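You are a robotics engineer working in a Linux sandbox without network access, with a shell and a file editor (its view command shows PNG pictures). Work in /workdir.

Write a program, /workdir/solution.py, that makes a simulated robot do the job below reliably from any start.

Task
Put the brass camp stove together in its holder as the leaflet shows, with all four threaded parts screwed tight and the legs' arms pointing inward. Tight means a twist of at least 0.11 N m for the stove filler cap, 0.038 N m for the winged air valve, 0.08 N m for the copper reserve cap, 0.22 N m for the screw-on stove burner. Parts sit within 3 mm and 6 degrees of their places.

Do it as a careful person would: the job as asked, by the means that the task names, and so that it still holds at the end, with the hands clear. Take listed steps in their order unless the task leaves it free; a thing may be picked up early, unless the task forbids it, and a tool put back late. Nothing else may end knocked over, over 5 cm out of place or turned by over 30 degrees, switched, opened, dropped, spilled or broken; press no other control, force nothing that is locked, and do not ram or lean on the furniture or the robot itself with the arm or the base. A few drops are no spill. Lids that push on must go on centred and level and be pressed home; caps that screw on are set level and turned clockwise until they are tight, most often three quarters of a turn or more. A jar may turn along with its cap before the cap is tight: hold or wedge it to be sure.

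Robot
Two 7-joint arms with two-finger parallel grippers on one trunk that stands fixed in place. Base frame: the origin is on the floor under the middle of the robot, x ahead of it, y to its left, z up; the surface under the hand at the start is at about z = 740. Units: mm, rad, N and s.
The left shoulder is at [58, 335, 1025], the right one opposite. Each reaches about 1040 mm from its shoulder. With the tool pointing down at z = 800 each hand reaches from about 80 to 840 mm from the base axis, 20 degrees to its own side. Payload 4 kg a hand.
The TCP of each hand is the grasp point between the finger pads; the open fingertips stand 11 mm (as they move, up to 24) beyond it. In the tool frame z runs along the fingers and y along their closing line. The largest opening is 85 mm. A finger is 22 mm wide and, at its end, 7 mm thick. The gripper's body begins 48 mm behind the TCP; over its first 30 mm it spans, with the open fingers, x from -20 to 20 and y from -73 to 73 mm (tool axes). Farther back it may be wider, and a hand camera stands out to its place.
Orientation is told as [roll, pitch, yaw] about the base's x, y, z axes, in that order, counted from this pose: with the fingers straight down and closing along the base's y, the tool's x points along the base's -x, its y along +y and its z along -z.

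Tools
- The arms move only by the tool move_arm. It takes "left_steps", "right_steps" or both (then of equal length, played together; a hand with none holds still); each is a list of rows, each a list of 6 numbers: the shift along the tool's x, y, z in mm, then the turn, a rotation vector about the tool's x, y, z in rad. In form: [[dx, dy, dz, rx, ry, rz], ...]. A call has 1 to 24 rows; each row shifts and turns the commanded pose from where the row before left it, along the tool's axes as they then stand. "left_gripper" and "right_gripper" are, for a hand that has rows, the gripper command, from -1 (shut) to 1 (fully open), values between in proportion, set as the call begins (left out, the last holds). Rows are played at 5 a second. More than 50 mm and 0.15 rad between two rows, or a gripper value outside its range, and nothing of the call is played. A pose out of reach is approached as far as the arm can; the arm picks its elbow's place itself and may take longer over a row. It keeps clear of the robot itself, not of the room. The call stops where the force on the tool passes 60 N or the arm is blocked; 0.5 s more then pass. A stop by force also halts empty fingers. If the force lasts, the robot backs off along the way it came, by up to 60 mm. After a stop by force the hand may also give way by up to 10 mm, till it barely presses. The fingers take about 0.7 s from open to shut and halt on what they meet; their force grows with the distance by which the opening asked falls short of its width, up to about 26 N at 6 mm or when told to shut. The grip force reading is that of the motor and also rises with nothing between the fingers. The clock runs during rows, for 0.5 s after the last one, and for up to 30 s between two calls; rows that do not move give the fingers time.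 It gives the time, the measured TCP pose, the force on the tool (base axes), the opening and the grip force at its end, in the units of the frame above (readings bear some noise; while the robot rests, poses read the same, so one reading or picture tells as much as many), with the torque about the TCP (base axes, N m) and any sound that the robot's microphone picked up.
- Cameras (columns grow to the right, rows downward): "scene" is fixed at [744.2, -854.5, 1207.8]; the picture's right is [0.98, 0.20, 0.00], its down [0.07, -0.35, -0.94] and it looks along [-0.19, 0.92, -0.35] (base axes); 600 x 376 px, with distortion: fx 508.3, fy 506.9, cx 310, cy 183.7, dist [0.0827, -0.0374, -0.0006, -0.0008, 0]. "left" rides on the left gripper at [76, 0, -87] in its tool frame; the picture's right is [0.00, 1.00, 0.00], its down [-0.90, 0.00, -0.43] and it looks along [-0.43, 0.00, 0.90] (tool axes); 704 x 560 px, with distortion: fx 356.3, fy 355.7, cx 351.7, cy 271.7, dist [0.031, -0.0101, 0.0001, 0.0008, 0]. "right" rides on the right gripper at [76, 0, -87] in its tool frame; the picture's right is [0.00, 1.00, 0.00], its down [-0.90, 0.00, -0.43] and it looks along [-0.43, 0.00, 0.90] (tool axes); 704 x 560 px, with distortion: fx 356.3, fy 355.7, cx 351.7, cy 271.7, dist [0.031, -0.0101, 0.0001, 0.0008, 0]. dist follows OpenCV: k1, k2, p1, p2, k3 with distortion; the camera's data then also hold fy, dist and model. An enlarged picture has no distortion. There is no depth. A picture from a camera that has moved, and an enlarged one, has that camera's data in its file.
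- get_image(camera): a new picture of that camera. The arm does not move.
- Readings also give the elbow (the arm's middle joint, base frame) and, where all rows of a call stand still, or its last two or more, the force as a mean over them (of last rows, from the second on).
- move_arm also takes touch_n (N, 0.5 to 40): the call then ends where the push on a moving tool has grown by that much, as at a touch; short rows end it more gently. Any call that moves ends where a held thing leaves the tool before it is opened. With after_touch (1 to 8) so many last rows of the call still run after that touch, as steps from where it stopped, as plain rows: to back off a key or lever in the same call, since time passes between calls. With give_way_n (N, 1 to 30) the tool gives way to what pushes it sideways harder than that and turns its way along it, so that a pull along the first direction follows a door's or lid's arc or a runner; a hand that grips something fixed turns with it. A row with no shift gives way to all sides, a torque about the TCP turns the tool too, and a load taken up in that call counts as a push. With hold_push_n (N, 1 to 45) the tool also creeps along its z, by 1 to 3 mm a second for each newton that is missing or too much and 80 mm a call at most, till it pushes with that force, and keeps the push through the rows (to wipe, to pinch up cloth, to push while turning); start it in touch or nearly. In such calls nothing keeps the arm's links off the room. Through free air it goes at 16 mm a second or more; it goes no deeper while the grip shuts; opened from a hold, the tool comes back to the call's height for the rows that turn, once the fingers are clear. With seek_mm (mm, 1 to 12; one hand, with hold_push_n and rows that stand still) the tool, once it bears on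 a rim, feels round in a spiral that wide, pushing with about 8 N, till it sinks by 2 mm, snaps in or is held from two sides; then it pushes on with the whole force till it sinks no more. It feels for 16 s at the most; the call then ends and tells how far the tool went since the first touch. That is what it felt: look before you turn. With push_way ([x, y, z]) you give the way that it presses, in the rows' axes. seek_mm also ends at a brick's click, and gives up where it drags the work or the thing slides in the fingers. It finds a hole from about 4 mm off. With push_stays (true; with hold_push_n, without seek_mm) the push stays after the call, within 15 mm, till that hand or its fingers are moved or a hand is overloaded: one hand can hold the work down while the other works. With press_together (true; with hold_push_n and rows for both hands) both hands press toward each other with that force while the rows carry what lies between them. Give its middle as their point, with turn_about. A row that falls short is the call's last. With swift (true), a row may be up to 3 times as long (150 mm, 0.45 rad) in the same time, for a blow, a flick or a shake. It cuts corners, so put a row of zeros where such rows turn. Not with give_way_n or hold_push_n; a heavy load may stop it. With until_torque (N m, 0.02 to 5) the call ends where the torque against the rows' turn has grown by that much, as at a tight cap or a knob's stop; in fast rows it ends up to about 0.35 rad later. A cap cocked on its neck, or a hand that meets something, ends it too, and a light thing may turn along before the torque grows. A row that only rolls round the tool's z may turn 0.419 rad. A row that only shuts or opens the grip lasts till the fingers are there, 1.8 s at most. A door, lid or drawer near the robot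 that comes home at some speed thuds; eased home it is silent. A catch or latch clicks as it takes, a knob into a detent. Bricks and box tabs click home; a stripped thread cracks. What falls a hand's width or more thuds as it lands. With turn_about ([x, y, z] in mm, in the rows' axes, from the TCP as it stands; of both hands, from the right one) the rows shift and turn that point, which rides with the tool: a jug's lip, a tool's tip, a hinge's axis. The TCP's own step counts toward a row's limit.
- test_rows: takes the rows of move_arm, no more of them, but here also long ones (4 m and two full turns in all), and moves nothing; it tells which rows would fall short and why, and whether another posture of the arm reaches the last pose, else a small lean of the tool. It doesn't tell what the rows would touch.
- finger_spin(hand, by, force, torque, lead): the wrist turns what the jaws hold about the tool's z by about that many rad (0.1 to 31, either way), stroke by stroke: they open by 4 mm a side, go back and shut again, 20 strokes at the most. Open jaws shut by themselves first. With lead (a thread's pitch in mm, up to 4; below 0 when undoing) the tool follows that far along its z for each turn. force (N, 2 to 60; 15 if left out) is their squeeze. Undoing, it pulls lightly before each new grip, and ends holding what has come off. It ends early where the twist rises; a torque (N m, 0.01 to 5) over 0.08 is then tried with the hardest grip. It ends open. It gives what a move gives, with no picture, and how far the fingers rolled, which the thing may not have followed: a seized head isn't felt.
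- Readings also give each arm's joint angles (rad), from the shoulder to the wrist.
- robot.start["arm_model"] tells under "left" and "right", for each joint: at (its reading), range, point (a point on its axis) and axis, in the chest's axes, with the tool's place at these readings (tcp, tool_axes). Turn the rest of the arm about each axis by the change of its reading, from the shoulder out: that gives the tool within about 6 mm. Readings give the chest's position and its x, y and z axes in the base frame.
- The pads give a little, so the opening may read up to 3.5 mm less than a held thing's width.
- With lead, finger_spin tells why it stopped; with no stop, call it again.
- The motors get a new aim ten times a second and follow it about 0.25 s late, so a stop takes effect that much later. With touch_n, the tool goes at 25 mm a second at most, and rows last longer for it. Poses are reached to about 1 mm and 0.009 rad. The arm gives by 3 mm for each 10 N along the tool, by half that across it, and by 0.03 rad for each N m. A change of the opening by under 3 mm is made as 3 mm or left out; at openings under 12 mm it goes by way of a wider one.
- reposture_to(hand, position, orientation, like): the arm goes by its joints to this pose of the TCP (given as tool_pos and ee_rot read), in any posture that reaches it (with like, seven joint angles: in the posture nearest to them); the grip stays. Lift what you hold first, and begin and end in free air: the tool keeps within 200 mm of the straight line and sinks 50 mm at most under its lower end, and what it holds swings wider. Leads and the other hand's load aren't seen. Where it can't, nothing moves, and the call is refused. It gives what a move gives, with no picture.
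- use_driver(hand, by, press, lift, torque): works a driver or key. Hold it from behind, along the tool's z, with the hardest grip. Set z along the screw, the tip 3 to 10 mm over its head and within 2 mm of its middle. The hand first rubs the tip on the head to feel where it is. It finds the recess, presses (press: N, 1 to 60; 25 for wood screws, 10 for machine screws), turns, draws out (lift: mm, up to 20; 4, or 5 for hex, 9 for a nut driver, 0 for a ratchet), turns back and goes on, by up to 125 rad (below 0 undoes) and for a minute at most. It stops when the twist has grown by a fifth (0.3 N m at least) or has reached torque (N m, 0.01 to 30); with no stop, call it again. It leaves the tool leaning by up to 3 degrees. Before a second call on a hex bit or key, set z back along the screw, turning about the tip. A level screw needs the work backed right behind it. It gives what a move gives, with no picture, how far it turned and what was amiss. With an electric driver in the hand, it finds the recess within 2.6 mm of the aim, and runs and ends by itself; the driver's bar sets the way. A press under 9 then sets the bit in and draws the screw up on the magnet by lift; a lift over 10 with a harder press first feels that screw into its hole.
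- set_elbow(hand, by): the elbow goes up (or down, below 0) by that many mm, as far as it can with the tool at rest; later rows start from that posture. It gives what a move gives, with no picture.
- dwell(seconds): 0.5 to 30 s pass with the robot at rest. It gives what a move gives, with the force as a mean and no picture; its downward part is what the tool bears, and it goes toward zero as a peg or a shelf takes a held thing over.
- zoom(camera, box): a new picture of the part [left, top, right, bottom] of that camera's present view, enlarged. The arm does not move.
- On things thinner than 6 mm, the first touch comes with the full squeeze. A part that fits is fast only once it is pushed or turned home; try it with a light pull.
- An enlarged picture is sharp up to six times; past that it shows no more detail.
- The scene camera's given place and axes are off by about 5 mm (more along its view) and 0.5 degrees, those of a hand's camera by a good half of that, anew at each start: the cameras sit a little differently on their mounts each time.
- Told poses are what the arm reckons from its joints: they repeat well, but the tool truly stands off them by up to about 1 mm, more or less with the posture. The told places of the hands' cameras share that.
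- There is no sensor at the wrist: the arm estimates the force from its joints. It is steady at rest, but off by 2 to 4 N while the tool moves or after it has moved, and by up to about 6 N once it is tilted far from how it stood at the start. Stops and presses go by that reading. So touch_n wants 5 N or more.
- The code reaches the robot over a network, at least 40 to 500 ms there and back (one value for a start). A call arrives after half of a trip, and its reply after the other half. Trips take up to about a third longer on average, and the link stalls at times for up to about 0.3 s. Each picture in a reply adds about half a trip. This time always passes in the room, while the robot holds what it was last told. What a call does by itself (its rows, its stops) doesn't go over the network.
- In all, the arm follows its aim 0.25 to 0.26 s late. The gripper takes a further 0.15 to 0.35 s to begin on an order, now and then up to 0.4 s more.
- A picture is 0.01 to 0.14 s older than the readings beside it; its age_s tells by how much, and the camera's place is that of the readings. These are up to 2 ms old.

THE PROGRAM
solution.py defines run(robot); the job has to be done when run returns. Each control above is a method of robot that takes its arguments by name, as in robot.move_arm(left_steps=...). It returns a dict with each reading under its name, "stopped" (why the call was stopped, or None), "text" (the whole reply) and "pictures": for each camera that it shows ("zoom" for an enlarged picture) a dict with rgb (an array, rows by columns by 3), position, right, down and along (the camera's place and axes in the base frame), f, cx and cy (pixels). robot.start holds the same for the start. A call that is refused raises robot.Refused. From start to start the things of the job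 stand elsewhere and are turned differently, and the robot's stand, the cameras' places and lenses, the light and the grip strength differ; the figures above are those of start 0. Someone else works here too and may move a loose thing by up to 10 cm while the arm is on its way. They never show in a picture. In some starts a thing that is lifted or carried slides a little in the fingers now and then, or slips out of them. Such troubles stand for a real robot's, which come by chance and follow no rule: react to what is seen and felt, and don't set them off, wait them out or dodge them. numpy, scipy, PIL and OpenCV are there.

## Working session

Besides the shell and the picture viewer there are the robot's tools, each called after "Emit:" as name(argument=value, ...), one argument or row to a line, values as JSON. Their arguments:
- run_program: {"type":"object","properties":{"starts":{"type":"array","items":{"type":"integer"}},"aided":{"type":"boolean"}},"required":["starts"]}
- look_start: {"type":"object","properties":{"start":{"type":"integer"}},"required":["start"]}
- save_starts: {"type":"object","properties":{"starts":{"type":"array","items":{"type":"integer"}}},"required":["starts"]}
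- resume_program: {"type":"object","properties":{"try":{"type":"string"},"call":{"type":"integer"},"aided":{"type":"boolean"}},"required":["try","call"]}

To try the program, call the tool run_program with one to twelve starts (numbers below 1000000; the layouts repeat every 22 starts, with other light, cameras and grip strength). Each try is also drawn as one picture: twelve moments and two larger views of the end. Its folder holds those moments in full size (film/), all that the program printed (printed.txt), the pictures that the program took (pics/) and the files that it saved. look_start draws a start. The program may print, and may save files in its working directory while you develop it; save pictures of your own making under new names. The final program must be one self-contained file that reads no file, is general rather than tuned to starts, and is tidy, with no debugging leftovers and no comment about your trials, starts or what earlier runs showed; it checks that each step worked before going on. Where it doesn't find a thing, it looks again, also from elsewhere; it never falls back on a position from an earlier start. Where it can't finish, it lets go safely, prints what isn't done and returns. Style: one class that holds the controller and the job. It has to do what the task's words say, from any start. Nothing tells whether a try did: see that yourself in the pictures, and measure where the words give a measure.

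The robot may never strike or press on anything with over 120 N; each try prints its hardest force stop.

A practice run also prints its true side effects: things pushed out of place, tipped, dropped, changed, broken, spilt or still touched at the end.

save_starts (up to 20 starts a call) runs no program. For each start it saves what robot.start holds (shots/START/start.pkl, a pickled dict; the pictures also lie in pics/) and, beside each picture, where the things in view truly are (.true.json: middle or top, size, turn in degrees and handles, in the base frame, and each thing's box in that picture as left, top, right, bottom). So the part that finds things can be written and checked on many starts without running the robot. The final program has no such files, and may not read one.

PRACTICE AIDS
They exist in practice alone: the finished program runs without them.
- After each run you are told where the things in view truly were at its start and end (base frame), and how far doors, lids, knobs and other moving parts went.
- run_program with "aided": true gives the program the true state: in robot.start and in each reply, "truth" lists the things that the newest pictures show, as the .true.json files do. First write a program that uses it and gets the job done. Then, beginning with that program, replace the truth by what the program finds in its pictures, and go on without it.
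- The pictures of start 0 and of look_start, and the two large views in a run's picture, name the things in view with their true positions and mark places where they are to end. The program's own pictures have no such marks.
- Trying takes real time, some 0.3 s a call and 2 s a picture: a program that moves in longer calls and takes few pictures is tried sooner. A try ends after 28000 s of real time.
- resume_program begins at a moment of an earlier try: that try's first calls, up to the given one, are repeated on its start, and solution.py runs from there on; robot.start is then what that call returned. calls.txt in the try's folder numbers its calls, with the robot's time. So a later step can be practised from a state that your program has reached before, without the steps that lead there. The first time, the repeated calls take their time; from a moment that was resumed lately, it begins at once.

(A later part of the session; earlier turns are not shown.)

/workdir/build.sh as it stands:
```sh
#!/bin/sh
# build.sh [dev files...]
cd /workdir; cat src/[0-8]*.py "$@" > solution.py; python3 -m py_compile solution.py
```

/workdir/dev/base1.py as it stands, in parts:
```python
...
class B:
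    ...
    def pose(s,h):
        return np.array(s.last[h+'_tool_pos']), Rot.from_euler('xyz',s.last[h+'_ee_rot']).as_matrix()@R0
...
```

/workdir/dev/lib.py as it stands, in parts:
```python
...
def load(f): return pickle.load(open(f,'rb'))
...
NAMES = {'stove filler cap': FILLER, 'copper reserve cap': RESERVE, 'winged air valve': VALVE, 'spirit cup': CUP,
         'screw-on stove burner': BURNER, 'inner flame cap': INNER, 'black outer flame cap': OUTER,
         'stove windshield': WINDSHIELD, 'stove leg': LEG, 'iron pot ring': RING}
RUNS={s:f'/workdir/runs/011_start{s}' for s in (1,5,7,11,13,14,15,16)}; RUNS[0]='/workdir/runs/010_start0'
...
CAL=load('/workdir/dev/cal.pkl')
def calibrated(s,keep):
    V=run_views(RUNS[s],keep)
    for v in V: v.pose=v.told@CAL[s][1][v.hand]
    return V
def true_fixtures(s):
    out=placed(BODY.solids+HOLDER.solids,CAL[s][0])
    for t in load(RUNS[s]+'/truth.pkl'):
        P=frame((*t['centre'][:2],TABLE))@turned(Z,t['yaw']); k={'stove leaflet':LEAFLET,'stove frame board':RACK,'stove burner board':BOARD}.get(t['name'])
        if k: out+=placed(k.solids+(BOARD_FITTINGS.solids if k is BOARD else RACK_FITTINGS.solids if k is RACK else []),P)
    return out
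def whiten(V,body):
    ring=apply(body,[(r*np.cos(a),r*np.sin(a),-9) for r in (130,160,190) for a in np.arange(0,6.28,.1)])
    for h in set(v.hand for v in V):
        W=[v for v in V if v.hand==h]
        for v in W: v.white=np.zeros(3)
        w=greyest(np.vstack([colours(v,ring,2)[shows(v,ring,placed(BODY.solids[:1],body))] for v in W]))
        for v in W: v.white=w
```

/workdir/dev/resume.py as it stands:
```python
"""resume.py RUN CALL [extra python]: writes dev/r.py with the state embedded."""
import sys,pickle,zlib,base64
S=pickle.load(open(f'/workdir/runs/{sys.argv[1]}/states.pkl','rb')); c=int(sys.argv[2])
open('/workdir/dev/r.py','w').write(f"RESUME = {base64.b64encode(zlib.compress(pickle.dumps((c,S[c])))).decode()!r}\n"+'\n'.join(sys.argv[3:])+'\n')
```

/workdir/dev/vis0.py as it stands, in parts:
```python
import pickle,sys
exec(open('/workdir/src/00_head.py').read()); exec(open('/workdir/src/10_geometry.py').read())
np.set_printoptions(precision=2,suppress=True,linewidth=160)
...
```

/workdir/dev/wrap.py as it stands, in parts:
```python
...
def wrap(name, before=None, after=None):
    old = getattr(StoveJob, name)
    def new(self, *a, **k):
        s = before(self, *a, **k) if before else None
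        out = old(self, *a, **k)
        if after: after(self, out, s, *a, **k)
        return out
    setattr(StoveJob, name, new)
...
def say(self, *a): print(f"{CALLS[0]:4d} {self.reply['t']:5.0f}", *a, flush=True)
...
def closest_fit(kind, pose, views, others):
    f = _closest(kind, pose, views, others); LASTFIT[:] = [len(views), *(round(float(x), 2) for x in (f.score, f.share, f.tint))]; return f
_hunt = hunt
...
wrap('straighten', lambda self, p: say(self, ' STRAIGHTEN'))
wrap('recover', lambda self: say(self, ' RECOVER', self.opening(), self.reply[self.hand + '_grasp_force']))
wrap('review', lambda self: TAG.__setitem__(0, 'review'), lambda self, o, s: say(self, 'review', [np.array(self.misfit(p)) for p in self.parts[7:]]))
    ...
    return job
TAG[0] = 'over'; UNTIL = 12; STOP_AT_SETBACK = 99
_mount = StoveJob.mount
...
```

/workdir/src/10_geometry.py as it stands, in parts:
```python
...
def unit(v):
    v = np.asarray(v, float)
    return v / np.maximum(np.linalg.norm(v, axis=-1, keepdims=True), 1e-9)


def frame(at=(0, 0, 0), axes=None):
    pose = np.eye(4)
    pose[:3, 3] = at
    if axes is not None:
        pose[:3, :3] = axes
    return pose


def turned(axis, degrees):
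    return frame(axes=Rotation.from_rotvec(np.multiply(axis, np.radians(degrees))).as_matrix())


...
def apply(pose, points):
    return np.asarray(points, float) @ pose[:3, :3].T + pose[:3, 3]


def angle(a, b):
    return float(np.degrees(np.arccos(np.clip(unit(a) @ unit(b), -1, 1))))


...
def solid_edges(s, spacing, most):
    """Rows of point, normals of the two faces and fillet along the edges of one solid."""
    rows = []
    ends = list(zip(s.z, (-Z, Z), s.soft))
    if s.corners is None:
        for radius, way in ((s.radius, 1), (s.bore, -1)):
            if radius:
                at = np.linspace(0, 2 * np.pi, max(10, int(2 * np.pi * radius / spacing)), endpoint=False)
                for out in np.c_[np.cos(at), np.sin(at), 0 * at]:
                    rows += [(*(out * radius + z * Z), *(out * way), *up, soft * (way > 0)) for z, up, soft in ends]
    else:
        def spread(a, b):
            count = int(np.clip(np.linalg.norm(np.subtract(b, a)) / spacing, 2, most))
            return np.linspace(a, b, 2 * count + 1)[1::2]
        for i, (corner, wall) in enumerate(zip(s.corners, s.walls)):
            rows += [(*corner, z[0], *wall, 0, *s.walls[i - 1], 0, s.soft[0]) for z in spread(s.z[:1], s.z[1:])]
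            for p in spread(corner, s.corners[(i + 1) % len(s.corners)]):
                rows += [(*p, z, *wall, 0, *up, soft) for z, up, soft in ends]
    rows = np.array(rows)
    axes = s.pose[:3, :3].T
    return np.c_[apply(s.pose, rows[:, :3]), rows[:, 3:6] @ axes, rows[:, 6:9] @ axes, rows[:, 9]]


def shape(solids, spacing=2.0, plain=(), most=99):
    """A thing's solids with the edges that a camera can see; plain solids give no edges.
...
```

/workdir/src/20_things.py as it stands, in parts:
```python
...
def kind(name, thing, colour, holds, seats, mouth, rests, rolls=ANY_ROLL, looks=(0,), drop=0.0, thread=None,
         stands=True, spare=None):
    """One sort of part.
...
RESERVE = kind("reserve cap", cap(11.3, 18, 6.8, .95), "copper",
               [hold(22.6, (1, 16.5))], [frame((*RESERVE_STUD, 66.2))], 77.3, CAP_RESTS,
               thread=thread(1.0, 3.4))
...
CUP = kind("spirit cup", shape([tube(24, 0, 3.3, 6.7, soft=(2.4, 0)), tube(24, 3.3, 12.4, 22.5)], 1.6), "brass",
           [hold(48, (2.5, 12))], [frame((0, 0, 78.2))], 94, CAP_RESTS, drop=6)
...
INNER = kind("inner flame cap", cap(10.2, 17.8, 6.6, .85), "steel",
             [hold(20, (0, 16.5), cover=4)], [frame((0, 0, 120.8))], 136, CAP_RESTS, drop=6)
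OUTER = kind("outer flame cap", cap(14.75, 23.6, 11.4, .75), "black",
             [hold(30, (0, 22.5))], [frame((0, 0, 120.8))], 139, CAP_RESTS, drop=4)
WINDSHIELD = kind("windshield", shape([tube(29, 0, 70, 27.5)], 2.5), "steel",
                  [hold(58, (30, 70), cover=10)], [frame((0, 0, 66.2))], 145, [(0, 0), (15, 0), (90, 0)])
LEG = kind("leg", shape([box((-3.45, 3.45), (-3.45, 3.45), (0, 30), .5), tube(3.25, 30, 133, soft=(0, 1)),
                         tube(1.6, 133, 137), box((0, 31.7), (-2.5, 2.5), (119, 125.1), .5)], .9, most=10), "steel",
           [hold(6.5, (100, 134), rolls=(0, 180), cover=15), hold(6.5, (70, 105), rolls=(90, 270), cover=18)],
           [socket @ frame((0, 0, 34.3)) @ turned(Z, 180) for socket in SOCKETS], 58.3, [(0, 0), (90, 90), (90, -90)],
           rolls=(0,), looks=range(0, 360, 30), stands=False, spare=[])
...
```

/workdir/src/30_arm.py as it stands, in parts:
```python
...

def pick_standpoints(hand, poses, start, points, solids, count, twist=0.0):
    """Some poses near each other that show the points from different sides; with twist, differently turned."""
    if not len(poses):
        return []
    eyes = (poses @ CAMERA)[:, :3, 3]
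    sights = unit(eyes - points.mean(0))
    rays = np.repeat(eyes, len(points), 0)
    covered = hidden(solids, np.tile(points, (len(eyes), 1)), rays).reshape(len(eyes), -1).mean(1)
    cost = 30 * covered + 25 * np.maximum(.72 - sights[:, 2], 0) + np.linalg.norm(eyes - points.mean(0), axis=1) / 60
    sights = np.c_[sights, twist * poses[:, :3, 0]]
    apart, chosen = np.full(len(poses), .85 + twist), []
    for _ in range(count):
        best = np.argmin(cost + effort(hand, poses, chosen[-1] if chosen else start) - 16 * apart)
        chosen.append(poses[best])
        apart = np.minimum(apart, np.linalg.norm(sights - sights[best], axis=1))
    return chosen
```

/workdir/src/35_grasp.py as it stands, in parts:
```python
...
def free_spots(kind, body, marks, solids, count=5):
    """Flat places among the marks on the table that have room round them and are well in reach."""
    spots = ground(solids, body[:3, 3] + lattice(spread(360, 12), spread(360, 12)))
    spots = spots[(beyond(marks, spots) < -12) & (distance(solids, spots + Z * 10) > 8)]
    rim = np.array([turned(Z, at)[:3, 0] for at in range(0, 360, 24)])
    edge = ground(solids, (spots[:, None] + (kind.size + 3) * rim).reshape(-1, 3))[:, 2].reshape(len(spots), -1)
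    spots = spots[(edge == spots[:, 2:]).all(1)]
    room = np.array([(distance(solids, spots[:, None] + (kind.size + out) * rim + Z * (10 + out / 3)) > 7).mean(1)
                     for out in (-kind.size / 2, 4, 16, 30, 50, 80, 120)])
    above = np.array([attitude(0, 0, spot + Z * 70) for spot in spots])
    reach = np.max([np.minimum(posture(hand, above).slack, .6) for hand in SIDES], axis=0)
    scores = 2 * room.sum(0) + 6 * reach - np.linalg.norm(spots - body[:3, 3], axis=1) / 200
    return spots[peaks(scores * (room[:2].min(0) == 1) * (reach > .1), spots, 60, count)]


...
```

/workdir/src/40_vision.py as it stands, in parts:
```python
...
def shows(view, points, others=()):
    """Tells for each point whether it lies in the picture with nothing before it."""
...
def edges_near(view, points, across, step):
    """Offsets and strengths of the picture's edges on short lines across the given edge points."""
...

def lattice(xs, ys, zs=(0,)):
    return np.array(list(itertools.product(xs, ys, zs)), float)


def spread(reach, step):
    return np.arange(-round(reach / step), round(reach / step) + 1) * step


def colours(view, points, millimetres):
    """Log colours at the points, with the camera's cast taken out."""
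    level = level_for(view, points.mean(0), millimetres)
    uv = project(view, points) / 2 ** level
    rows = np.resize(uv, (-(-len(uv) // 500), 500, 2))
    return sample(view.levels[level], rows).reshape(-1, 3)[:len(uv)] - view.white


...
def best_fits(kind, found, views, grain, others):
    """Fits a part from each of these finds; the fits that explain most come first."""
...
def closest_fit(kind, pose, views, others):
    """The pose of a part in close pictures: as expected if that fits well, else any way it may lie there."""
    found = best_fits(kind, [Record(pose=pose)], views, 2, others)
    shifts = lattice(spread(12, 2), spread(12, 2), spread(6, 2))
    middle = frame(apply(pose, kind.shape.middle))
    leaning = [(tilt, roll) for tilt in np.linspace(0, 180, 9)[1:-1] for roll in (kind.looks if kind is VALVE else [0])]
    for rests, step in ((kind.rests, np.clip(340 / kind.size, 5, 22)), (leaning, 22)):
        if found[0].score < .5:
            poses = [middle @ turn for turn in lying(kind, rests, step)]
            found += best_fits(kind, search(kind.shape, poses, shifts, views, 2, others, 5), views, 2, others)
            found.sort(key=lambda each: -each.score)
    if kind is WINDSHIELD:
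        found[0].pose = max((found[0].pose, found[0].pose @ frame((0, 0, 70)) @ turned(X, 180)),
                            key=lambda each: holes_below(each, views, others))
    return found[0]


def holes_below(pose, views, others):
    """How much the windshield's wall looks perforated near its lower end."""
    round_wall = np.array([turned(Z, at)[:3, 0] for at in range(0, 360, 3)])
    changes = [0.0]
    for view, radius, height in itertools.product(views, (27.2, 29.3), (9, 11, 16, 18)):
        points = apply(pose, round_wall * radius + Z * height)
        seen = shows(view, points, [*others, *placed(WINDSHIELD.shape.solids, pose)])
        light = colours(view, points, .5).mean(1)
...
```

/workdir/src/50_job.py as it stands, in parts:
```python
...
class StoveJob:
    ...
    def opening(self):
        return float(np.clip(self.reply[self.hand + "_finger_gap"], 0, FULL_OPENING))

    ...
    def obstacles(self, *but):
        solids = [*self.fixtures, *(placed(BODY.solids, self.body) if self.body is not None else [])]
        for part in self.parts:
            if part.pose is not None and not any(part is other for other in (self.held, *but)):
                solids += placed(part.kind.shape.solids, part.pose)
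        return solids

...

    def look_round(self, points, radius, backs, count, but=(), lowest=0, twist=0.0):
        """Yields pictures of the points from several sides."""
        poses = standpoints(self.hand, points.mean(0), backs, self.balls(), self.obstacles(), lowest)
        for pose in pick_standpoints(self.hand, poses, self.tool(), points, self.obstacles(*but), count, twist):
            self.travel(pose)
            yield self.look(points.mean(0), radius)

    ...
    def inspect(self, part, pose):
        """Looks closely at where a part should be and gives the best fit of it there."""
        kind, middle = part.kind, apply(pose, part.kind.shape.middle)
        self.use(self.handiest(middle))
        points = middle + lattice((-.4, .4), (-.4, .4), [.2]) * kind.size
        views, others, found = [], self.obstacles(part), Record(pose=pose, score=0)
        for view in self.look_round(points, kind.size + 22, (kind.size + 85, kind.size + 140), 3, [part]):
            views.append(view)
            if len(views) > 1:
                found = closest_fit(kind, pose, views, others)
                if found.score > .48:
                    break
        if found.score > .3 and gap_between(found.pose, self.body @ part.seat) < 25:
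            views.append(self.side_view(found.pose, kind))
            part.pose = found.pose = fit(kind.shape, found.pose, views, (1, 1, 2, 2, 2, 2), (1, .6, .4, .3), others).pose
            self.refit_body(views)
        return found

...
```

View /tmp/a.png

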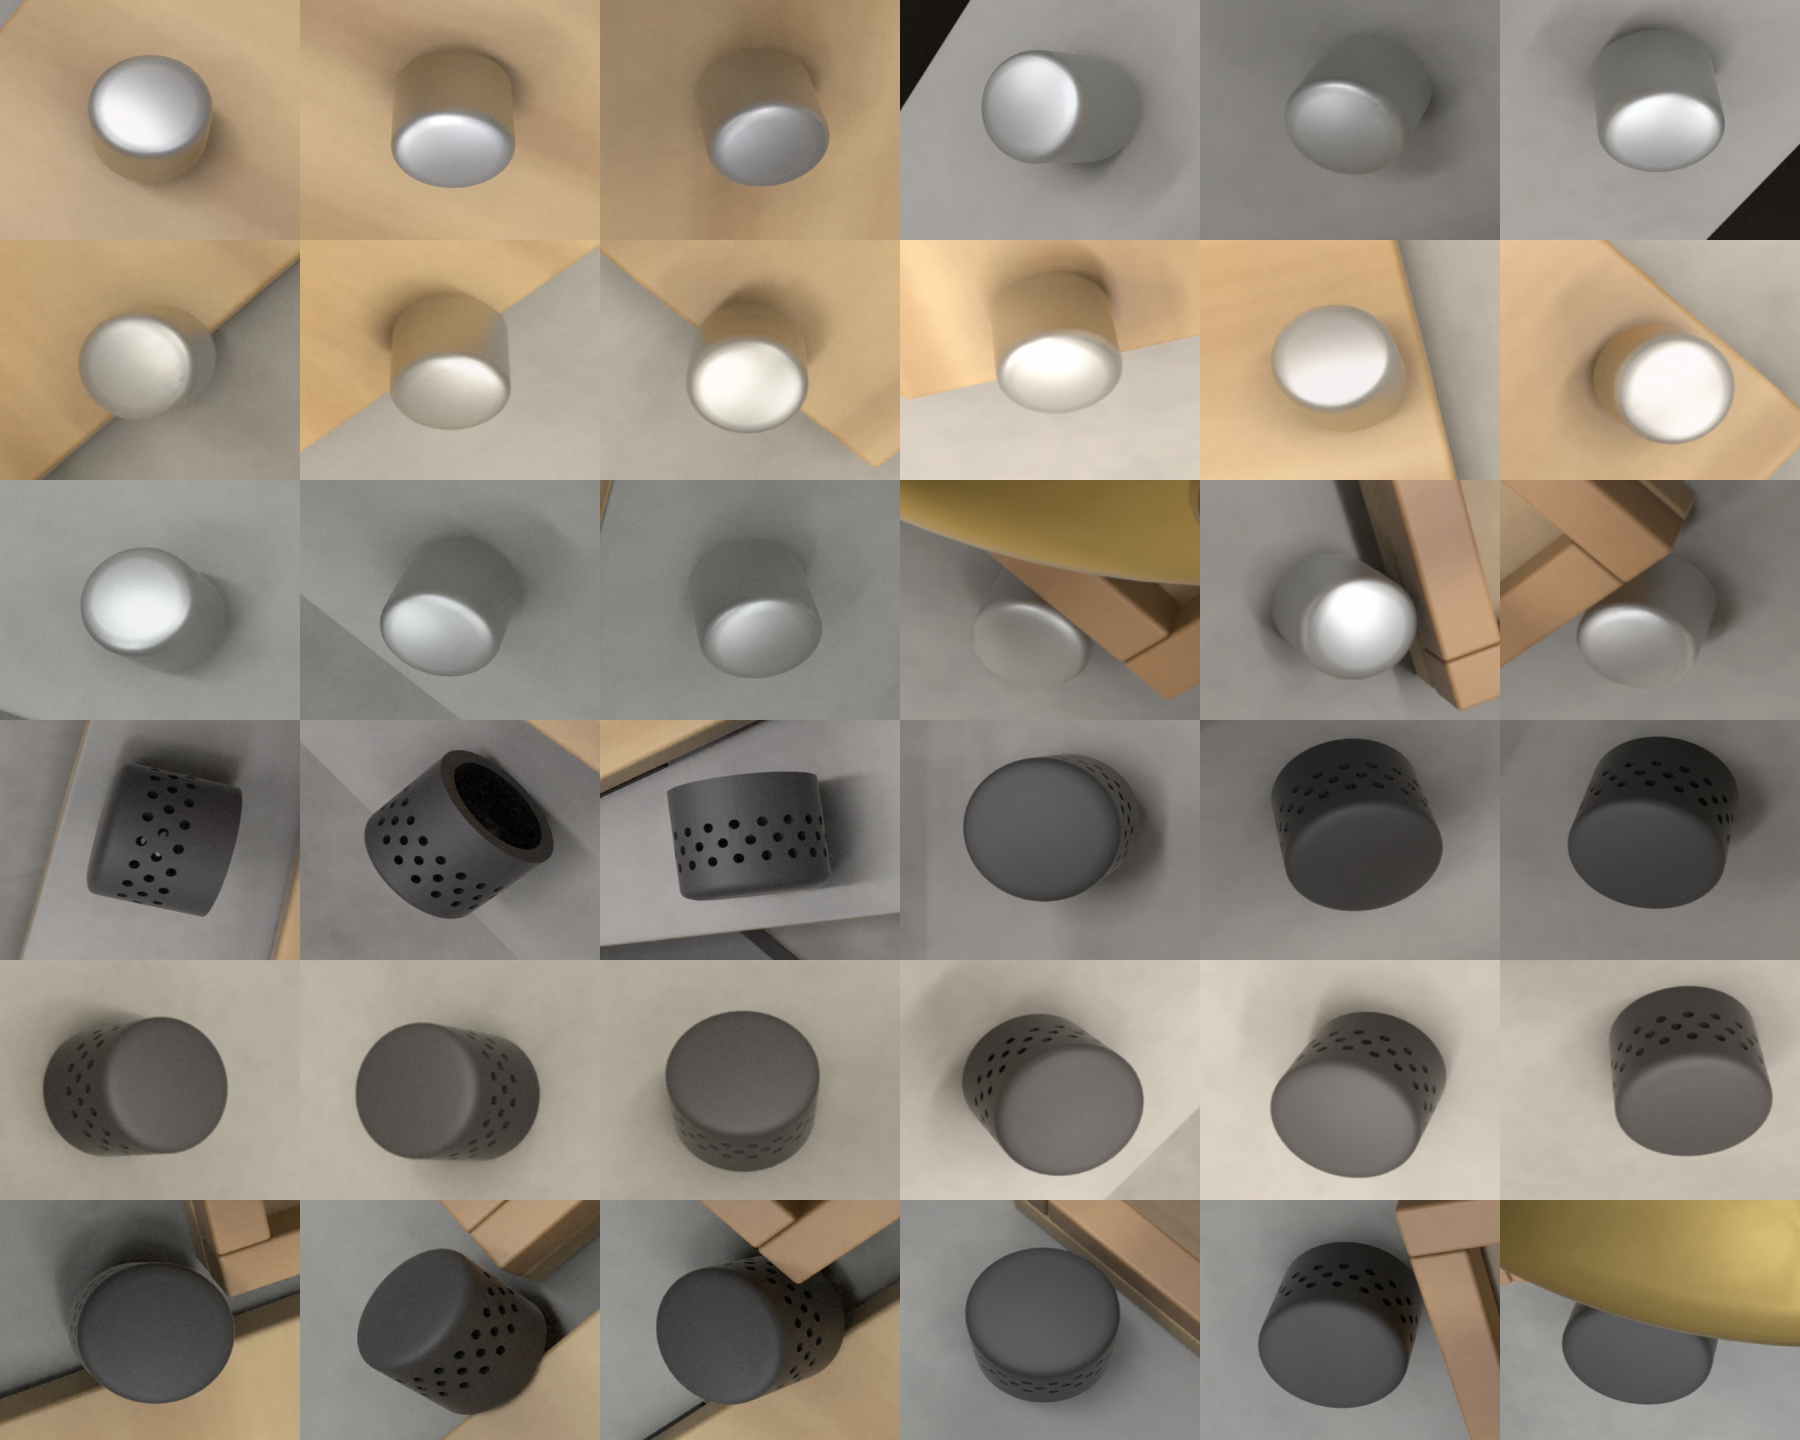

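```bash
cd /workdir; python3 - <<'E'
import re
def sub(f,a,b):
    s=open(f).read(); assert s.count(a)==1,(f,a,s.count(a)); open(f,'w').write(s.replace(a,b))
sub('src/40_vision.py','''    if kind is WINDSHIELD:
        found[0].pose = max((found[0].pose, found[0].pose @ frame((0, 0, 70)) @ turned(X, 180)),
                            key=lambda each: holes_below(each, views, others))
    return found[0]


def holes_below(pose, views, others):
    """How much the windshield's wall looks perforated near its lower end."""
    round_wall = np.array([turned(Z, at)[:3, 0] for at in range(0, 360, 3)])
    changes = [0.0]
    for view, radius, height in itertools.product(views, (27.2, 29.3), (9, 11, 16, 18)):
        points = apply(pose, round_wall * radius + Z * height)
''','''    best, lead = found[0], 1
    if kind in (RESERVE, INNER, OUTER, CUP, WINDSHIELD):
        flipped = Record(pose=best.pose @ frame(2 * kind.shape.middle) @ turned(X, 180))
        both = [best, *best_fits(kind, [flipped], views, 2, others)]
        signs = [each.share if kind is CUP else holes_below(each.pose, views, others) if kind is WINDSHIELD
                 else mouth_below(kind, each.pose, views, others) for each in both]
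        best, lead = both[np.argmax(signs)], np.ptp(signs)
    best.sure = lead > .12
    return best


def mouth_below(kind, pose, views, others):
    """How much the pictures speak for a cap's mouth being at the lower end of this pose, not at the upper one."""
    total, out = 0.0, circle(36)
    for view, (z, way) in itertools.product(views, ((0, -1), (2 * kind.shape.middle[2], 1))):
        points = apply(pose, out * kind.shape.solids[0].bore + Z * z)
        sights = unit(view.pose[:3, 3] - points)
        facing = way * sights @ pose[:3, 2]
        seen = (facing > .1) & shows(view, points + way * pose[:3, 2], others)
        if seen.sum() > 5:
            across = unit(np.cross(np.cross(out, Z) @ pose[:3, :3].T, sights))
            offsets, strengths, step = edges_near(view, points[seen], across[seen], .35)
            rim = (strengths * np.exp(-(offsets / step) ** 2 / 8)).max(1)
            total -= way * facing[seen] @ (rim - .5) / len(points)
    return total


def holes_below(pose, views, others):
    """How much the windshield's wall looks perforated near its lower end."""
    changes = [0.0]
    for view, radius, height in itertools.product(views, (27.2, 29.3), (9, 11, 16, 18)):
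        points = apply(pose, circle(120) * radius + Z * height)
''')
sub('src/40_vision.py','''def lattice(xs, ys, zs=(0,)):
    return np.array(list(itertools.product(xs, ys, zs)), float)


def spread(reach, step):
    return np.arange(-round(reach / step), round(reach / step) + 1) * step


''','')
sub('src/10_geometry.py','''def angle(a, b):''','''def lattice(xs, ys, zs=(0,)):
    return np.array(list(itertools.product(xs, ys, zs)), float)


def spread(reach, step):
    return np.arange(-round(reach / step), round(reach / step) + 1) * step


def circle(count):
    """So many level directions, evenly spaced."""
    at = np.linspace(0, 2 * np.pi, count, endpoint=False)
    return np.c_[np.cos(at), np.sin(at), 0 * at]


def angle(a, b):''')
sub('src/10_geometry.py','''                at = np.linspace(0, 2 * np.pi, max(10, int(2 * np.pi * radius / spacing)), endpoint=False)
                for out in np.c_[np.cos(at), np.sin(at), 0 * at]:
''','''                for out in circle(max(10, int(2 * np.pi * radius / spacing))):
''')
s=open('src/10_geometry.py').read()
s=s.replace('def spread(a, b):','def along(a, b):').replace('in spread(s.z[:1]','in along(s.z[:1]').replace('in spread(corner,','in along(corner,'); open('src/10_geometry.py','w').write(s)
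sub('src/35_grasp.py','''    rim = np.array([turned(Z, at)[:3, 0] for at in range(0, 360, 24)])
''','''    rim = circle(15)
''')
sub('src/30_arm.py','''def pick_standpoints(hand, poses, start, points, solids, count, twist=0.0):
    """Some poses near each other that show the points from different sides; with twist, differently turned."""''',
'''def pick_standpoints(hand, poses, start, points, solids, count, twist=0.0, axis=Z):
    """Some poses near each other that show the points from different sides, none of them square to the axis.

    With twist, the poses are also differently turned.
    """''')
sub('src/30_arm.py','''    sights = np.c_[sights, twist''','''    cost += 25 * np.maximum(.5 - abs(sights @ axis), 0)
    sights = np.c_[sights, twist''')
sub('src/50_job.py','''but=(), lowest=0, twist=0.0):''','''but=(), lowest=0, **wishes):''')
sub('src/50_job.py','''self.obstacles(*but), count, twist):''','''self.obstacles(*but), count, **wishes):''')
sub('src/50_job.py','''        for view in self.look_round(points, kind.size + 22, (kind.size + 85, kind.size + 140), 3, [part]):
            views.append(view)
            if len(views) > 1:
                found = closest_fit(kind, pose, views, others)
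                if found.score > .48:
''','''        for view in self.look_round(points, kind.size + 22, (kind.size + 85, kind.size + 140), 3, [part],
                                    axis=Z if kind is LEG else pose[:3, 2]):
            views.append(view)
            if len(views) > 1:
                found = closest_fit(kind, pose, views, others)
                if found.score > .48 and found.sure:
''')
E
cat > /tmp/a4.py <<'E'
exec(open('/workdir/dev/lib.py').read())
P=load('/workdir/dev/poses.pkl')
for n in ('copper reserve cap','inner flame cap','black outer flame cap','spirit cup','stove windshield'):
    k=NAMES[n]; print(n)
    for s in RUNS:
        V=calibrated(s,lambda l:l['tag']==n); O=true_fixtures(s); p=P[s,n]; whiten(V+calibrated(s,lambda l:l['tag']=='over'),CAL[s][0])
        R=[]
        for W in (V[:2],V[1:],V):
            both=[best_fits(k,[Record(pose=q)],W,2,O)[0] for q in (p,p@frame(2*k.shape.middle)@turned(X,180))]
            R.append(np.array([e.share if k is CUP else holes_below(e.pose,W,O) if k is WINDSHIELD else mouth_below(k,e.pose,W,O) for e in both]))
        print(' ',s,round(angle(p[:3,2],Z)),*R)
E
python3 /tmp/a4.py
```

```text
copper reserve cap
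  1 89 [ 0.27 -0.13] [ 0.2  -0.22] [ 0.3  -0.19]
  5 1 [ 0.76 -0.74] [ 0.74 -0.68] [ 1.06 -1.  ]
  7 5 [ 0.63 -0.63] [ 0.47 -0.31] [ 0.82 -0.71]
  11 4 [ 0.74 -0.72] [ 0.67 -0.6 ] [ 1.07 -0.88]
  13 2 [ 0.56 -0.5 ] [ 0.54 -0.47] [ 0.85 -0.77]
  14 88 [-0.2   0.15] [-0.2   0.17] [-0.2   0.15]
  15 1 [ 0.78 -0.74] [ 0.72 -0.67] [ 1.17 -1.11]
  16 2 [ 0.68 -0.61] [ 0.63 -0.57] [ 0.98 -0.92]
  0 3 [ 0.69 -0.66] [ 0.7  -0.65] [ 1.09 -1.03]
inner flame cap
  1 1 [ 0.53 -0.32] [ 0.36 -0.37] [ 0.77 -0.73]
  5 2 [ 0.54 -0.53] [ 0.53 -0.42] [ 0.8 -0.8]
  7 1 [ 0.52 -0.46] [ 0.61 -0.55] [ 0.94 -0.8 ]
  11 1 [ 0.57 -0.57] [ 0.75 -0.66] [ 0.97 -0.83]
  13 1 [ 0.45 -0.41] [ 0.4  -0.39] [ 0.63 -0.63]
  14 4 [ 0.61 -0.53] [ 0.51 -0.52] [ 0.8  -0.78]
  15 3 [ 0.58 -0.57] [ 0.47 -0.36] [ 0.81 -0.82]
  16 2 [ 0.6  -0.39] [ 0.41 -0.45] [ 0.74 -0.68]
  0 91 [ 0.26 -0.01] [ 0.26 -0.01] [0.25 0.  ]
black outer flame cap
  1 90 [ 0.21 -0.08] [ 0.21 -0.08] [ 0.21 -0.09]
  5 3 [ 0.72 -0.71] [ 0.63 -0.59] [ 1.06 -0.98]
  7 3 [ 0.52 -0.51] [ 0.58 -0.58] [ 0.84 -0.83]
  11 1 [ 0.69 -0.74] [ 0.58 -0.54] [ 0.92 -0.96]
  13 29 [ 0.5  -0.47] [ 0.4  -0.41] [ 0.74 -0.69]
  14 2 [ 0.78 -0.8 ] [ 0.56 -0.56] [ 0.97 -0.98]
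  15 2 [ 0.74 -0.67] [ 0.76 -0.77] [ 1.17 -1.14]
  16 28 [ 0.44 -0.43] [ 0.54 -0.54] [ 0.75 -0.75]
  0 89 [ 0.18 -0.16] [ 0.29 -0.03] [ 0.41 -0.09]
spirit cup
  1 1 [0.81 0.48] [0.83 0.43] [0.79 0.49]
  5 0 [0.8  0.44] [0.87 0.48] [0.7  0.43]
  7 1 [0.79 0.4 ] [0.52 0.47] [0.53 0.45]
  11 1 [0.74 0.52] [0.77 0.55] [0.73 0.54]
  13 0 [0.8 0.5] [0.57 0.42] [0.61 0.45]
  14 0 [0.74 0.45] [0.83 0.46] [0.77 0.44]
  15 1 [0.81 0.65] [0.58 0.53] [0.66 0.6 ]
  16 0 [0.81 0.49] [0.64 0.5 ] [0.66 0.42]
  0 1 [0.84 0.72] [0.78 0.49] [0.82 0.61]
stove windshield
  1 0 [0.27 0.05] [0.2  0.06] [0.3  0.05]
  5 180 [0.03 0.3 ] [0.06 0.15] [0.04 0.25]
  7 0 [0.25 0.06] [0.39 0.06] [0.31 0.06]
  11 161 [0.07 0.28] [0.06 0.21] [0.06 0.23]
  13 167 [0.11 0.31] [0.08 0.18] [0.09 0.29]
  14 180 [0.08 0.32] [0.06 0.18] [0.06 0.27]
  15 162 [0.06 0.41] [0.05 0.39] [0.06 0.33]
  16 0 [0.3  0.07] [0.23 0.06] [0.3  0.06]
  0 0 [0.28 0.06] [0.21 0.06] [0.24 0.06]
```

```bash
cd /workdir; python3 - <<'E'
def sub(f,a,b):
    s=open(f).read(); assert s.count(a)==1,(f,a,s.count(a)); open(f,'w').write(s.replace(a,b))
sub('src/40_vision.py','''        signs = [each.share if kind is CUP else holes_below(each.pose, views, others) if kind is WINDSHIELD
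                 else mouth_below(kind, each.pose, views, others) for each in both]
''','''        signs = [right_way_round(kind, each, views, others) for each in both]
''')
sub('src/40_vision.py','''def mouth_below(kind,''','''def right_way_round(kind, found, views, others):
    """How much speaks for a fit of a round part, against the same fit end for end."""
    if kind is CUP:
        return found.share + .04 * found.pose[2, 2]
    if kind is WINDSHIELD:
        return 1.5 * holes_below(found.pose, views, others)
    return mouth_below(kind, found.pose, views, others)


def mouth_below(kind,''')
sub('dev/wrap.py','''wrap('recover', lambda self: say(self, ' RECOVER', self.opening(), self.reply[self.hand + '_grasp_force']))''',
'''SETBACKS = [0]
def _recovered(self, o, s):
    SETBACKS[0] += 1
    if SETBACKS[0] == STOP_AT_SETBACK: raise LookupError('SETBACKS')
wrap('recover', lambda self: say(self, ' RECOVER', self.opening(), self.reply[self.hand + '_grasp_force']), _recovered)''')
sub('dev/wrap.py','STOP_AT_SETBACK = 99','STOP_AT_SETBACK = 4')
sub('dev/wrap.py','''for x in (f.score, f.share, f.tint))]''','''for x in (f.score, f.share, f.tint)), *([] if f.sure else ['unsure'])]''')
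E
cat > /tmp/sub.py <<'E'
def sub(f,a,b):
    f='/workdir/'+f; s=open(f).read(); assert s.count(a)==1,(f,a,s.count(a)); open(f,'w').write(s.replace(a,b))
E
python3 dev/resume.py 022_start1 155 && ./build.sh dev/wrap.py dev/r.py
```

```text
(no output)
```

Emit:
resume_program(
  try="022_start1",
  call=155,
)

```text
start 1: the program ran to its end; ended at 1562 s after 710 calls; force stops 0; side effects: none; picture: runs/023_start1/film.png
truly, at the start (base frame, mm): spirit cup middle [422.0, -60.0, 746.0], turned -157.0 degrees; inner flame cap middle [646.0, -144.0, 761.0], turned 150.0 degrees; black outer flame cap middle [582.0, -272.0, 755.0], turned 135.0 degrees; stove windshield middle [374.0, 190.0, 787.0], turned -48.0 degrees; stove leg middle [321.0, 154.0, 820.0], turned -138.0 degrees; stove leg middle [355.0, 118.0, 820.0], turned -138.0 degrees; stove leg middle [388.0, 81.0, 820.0], turned -138.0 degrees; iron pot ring middle [493.0, 245.0, 768.0], turned -48.0 degrees; stove filler cap middle [494.0, -11.0, 751.0], turned -109.0 degrees; winged air valve middle [767.0, 53.0, 746.0], turned -84.0 degrees; copper reserve cap middle [739.0, 4.0, 751.0], turned -32.0 degrees; screw-on stove burner middle [444.0, -126.0, 757.0], turned 154.0 degrees; stove frame board middle [427.0, 184.0, 756.0], turned -48.0 degrees; brass stove body middle [575.0, 57.0, 796.0], turned -45.0 degrees; stove leaflet middle [762.0, 316.0, 873.0], turned -32.0 degrees; stove burner board middle [691.0, -148.0, 751.0], turned -34.0 degrees
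truly, at the end (base frame, mm): spirit cup middle [565.0, 57.0, 833.0], turned -142.0 degrees; inner flame cap middle [566.0, 56.0, 879.0], turned 90.0 degrees; black outer flame cap middle [565.0, 56.0, 882.0], turned 56.0 degrees; stove windshield middle [566.0, 56.0, 850.0], turned -32.0 degrees; stove leg middle [605.0, 95.0, 851.0], turned 45.0 degrees; stove leg middle [512.0, 70.0, 851.0], turned 165.0 degrees; stove leg middle [580.0, 2.0, 851.0], turned -76.0 degrees; iron pot ring middle [565.0, 56.0, 914.0], turned -165.0 degrees; stove filler cap middle [534.0, 24.0, 828.0], turned -109.0 degrees; winged air valve middle [534.0, 24.0, 842.0], turned -179.0 degrees; copper reserve cap middle [554.0, 99.0, 824.0], turned 155.0 degrees; screw-on stove burner middle [566.0, 56.0, 857.0], turned -127.0 degrees
1]
 760  1387  plan l seat cost 14 w 6 gap 6 lean 2/0 tip [  0.  -0. 100.] 0s
 767  1399  reach: part moved [-0.4 -0.1 -0.2] err [ 0.2 -0.2  0.1]
 769  1402  picked 6.4
 773  1406  held [ 0.2  0.5 -0.2] [-0.1  0.1  1.2] 0.70 291
 773  1406  body [0.1 0.  0.5] -0.1 0.66 616
 778  1416    touch=5 [498.4  75.5 907.6] F [-0.8  0.1  4. ] Mz 0.07 gap 6.4 
 778  1416  let go at [-61.4 -35.5  34.3]
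 780  1419 == leg real 1277
 787  1427  body [-0.2  0.1 -0. ] 0.0 0.62 855
 787  1427  found l [496.9  76.1 783.4] tilt 1.4 misfit [0.5 0.3 1.4 0.8] [2, 0.65, 0.7, 0.79]
 787  1427 == leg real 1284
 793  1436  found l [375.5  69.4 753. ] tilt 4.2 moved 3 [2, 0.54, 0.58, 0.91]
 793  1436  plan l seat cost 14 w 6 gap 6 lean 4/0 tip [ -0.   0. 100.] 0s
 801  1446  reach: part moved [ 1.  -0.2 -0.5] err [-0.4 -0.5 -0. ]
 803  1450  picked 6.4
 807  1454  held [-0.5 -0.1  1.8] [ 0.2  0.4 -0.9] 0.70 258
 807  1454  body [ 0.1 -0.8 -0.1] 0.1 0.66 593
 809  1460    touch=5 [585.3 -13.9 912.8] F [-2.3 -0.5  0.8] Mz 0.1 gap 6.4 r14 the force on the tool ch
 810  1478    hold_=8 seek_=3 [584.7 -12.8 906.9] F [-0.1 -3.4  7.2] Mz -0.07 gap 6.4  since the first touch: [-0.7, 1.2, -3.6]
 812  1479    touch=5 [585.2 -13.1 906.9] F [ 1.3 -2.4  8. ] Mz 0.02 gap 6.4 
 812  1479  let go at [ 60.4 -35.2  32. ]
 814  1483 == leg real 1372
 821  1490  body [ 0.2 -0.7 -0.1] 0.3 0.62 761
 821  1490  found l [585.2 -12.7 782.8] tilt 0.7 misfit [ 0.9 -0.   0.7  1.8] [2, 0.69, 0.75, 0.83]
 821  1490 == pot ring real 1380
 827  1500  found l [494.9 245.  762. ] tilt 0.5 moved 1 [2, 0.58, 0.63, 0.9]
 827  1500  plan l seat cost 15 w 28 gap 6 lean 0/0 tip [ 0.  49.3 -4. ] 2s
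 836  1516  reach: part moved [-0.7  0.2 -0.5] err [-0.1 -0.2  0.2]
 838  1520  picked 27.9
 842  1526  held [-0.2 -0.   0.3] [-1.   0.5 -0.2] 0.72 631
 842  1526  body [-0.3  0.6 -0.1] -0.1 0.64 460
 847  1535    touch=5 [553.8 104.  927.1] F [ 0.5 -1.  -0.3] Mz 0.11 gap 27.9 r9 the force on the tool ch
 847  1535  let go at [  0.5   0.2 159.2]
 849  1538 == pot ring real 1427
 857  1548  body [ 0.7 -0.4  0.2] 0.0 0.62 711
 857  1548  found l [567.   56.1 907.5] tilt 0.8 misfit [ 0.2 -0.6  0.8  0.1] [2, 0.6, 0.66, 0.88]
 864  1556  body [-0.5  0.4 -0.2] 0.1 0.65 727
 864  1556 review [array([ 1.1, -0.7,  0.6,  0. ]), array([ 1.1, -0.5,  1.1,  1.1]), array([1.6, 0.3, 1.3, 0.6]), array([ 0.1, -0.9,  0.4,  0.3]), array([ 0.6, -0.6,  0.8,  0.2])]
 864  1556  RECOVER 40.0 0.1
The stove is put together.
calls 865 real 1447 sim 1561.4
```

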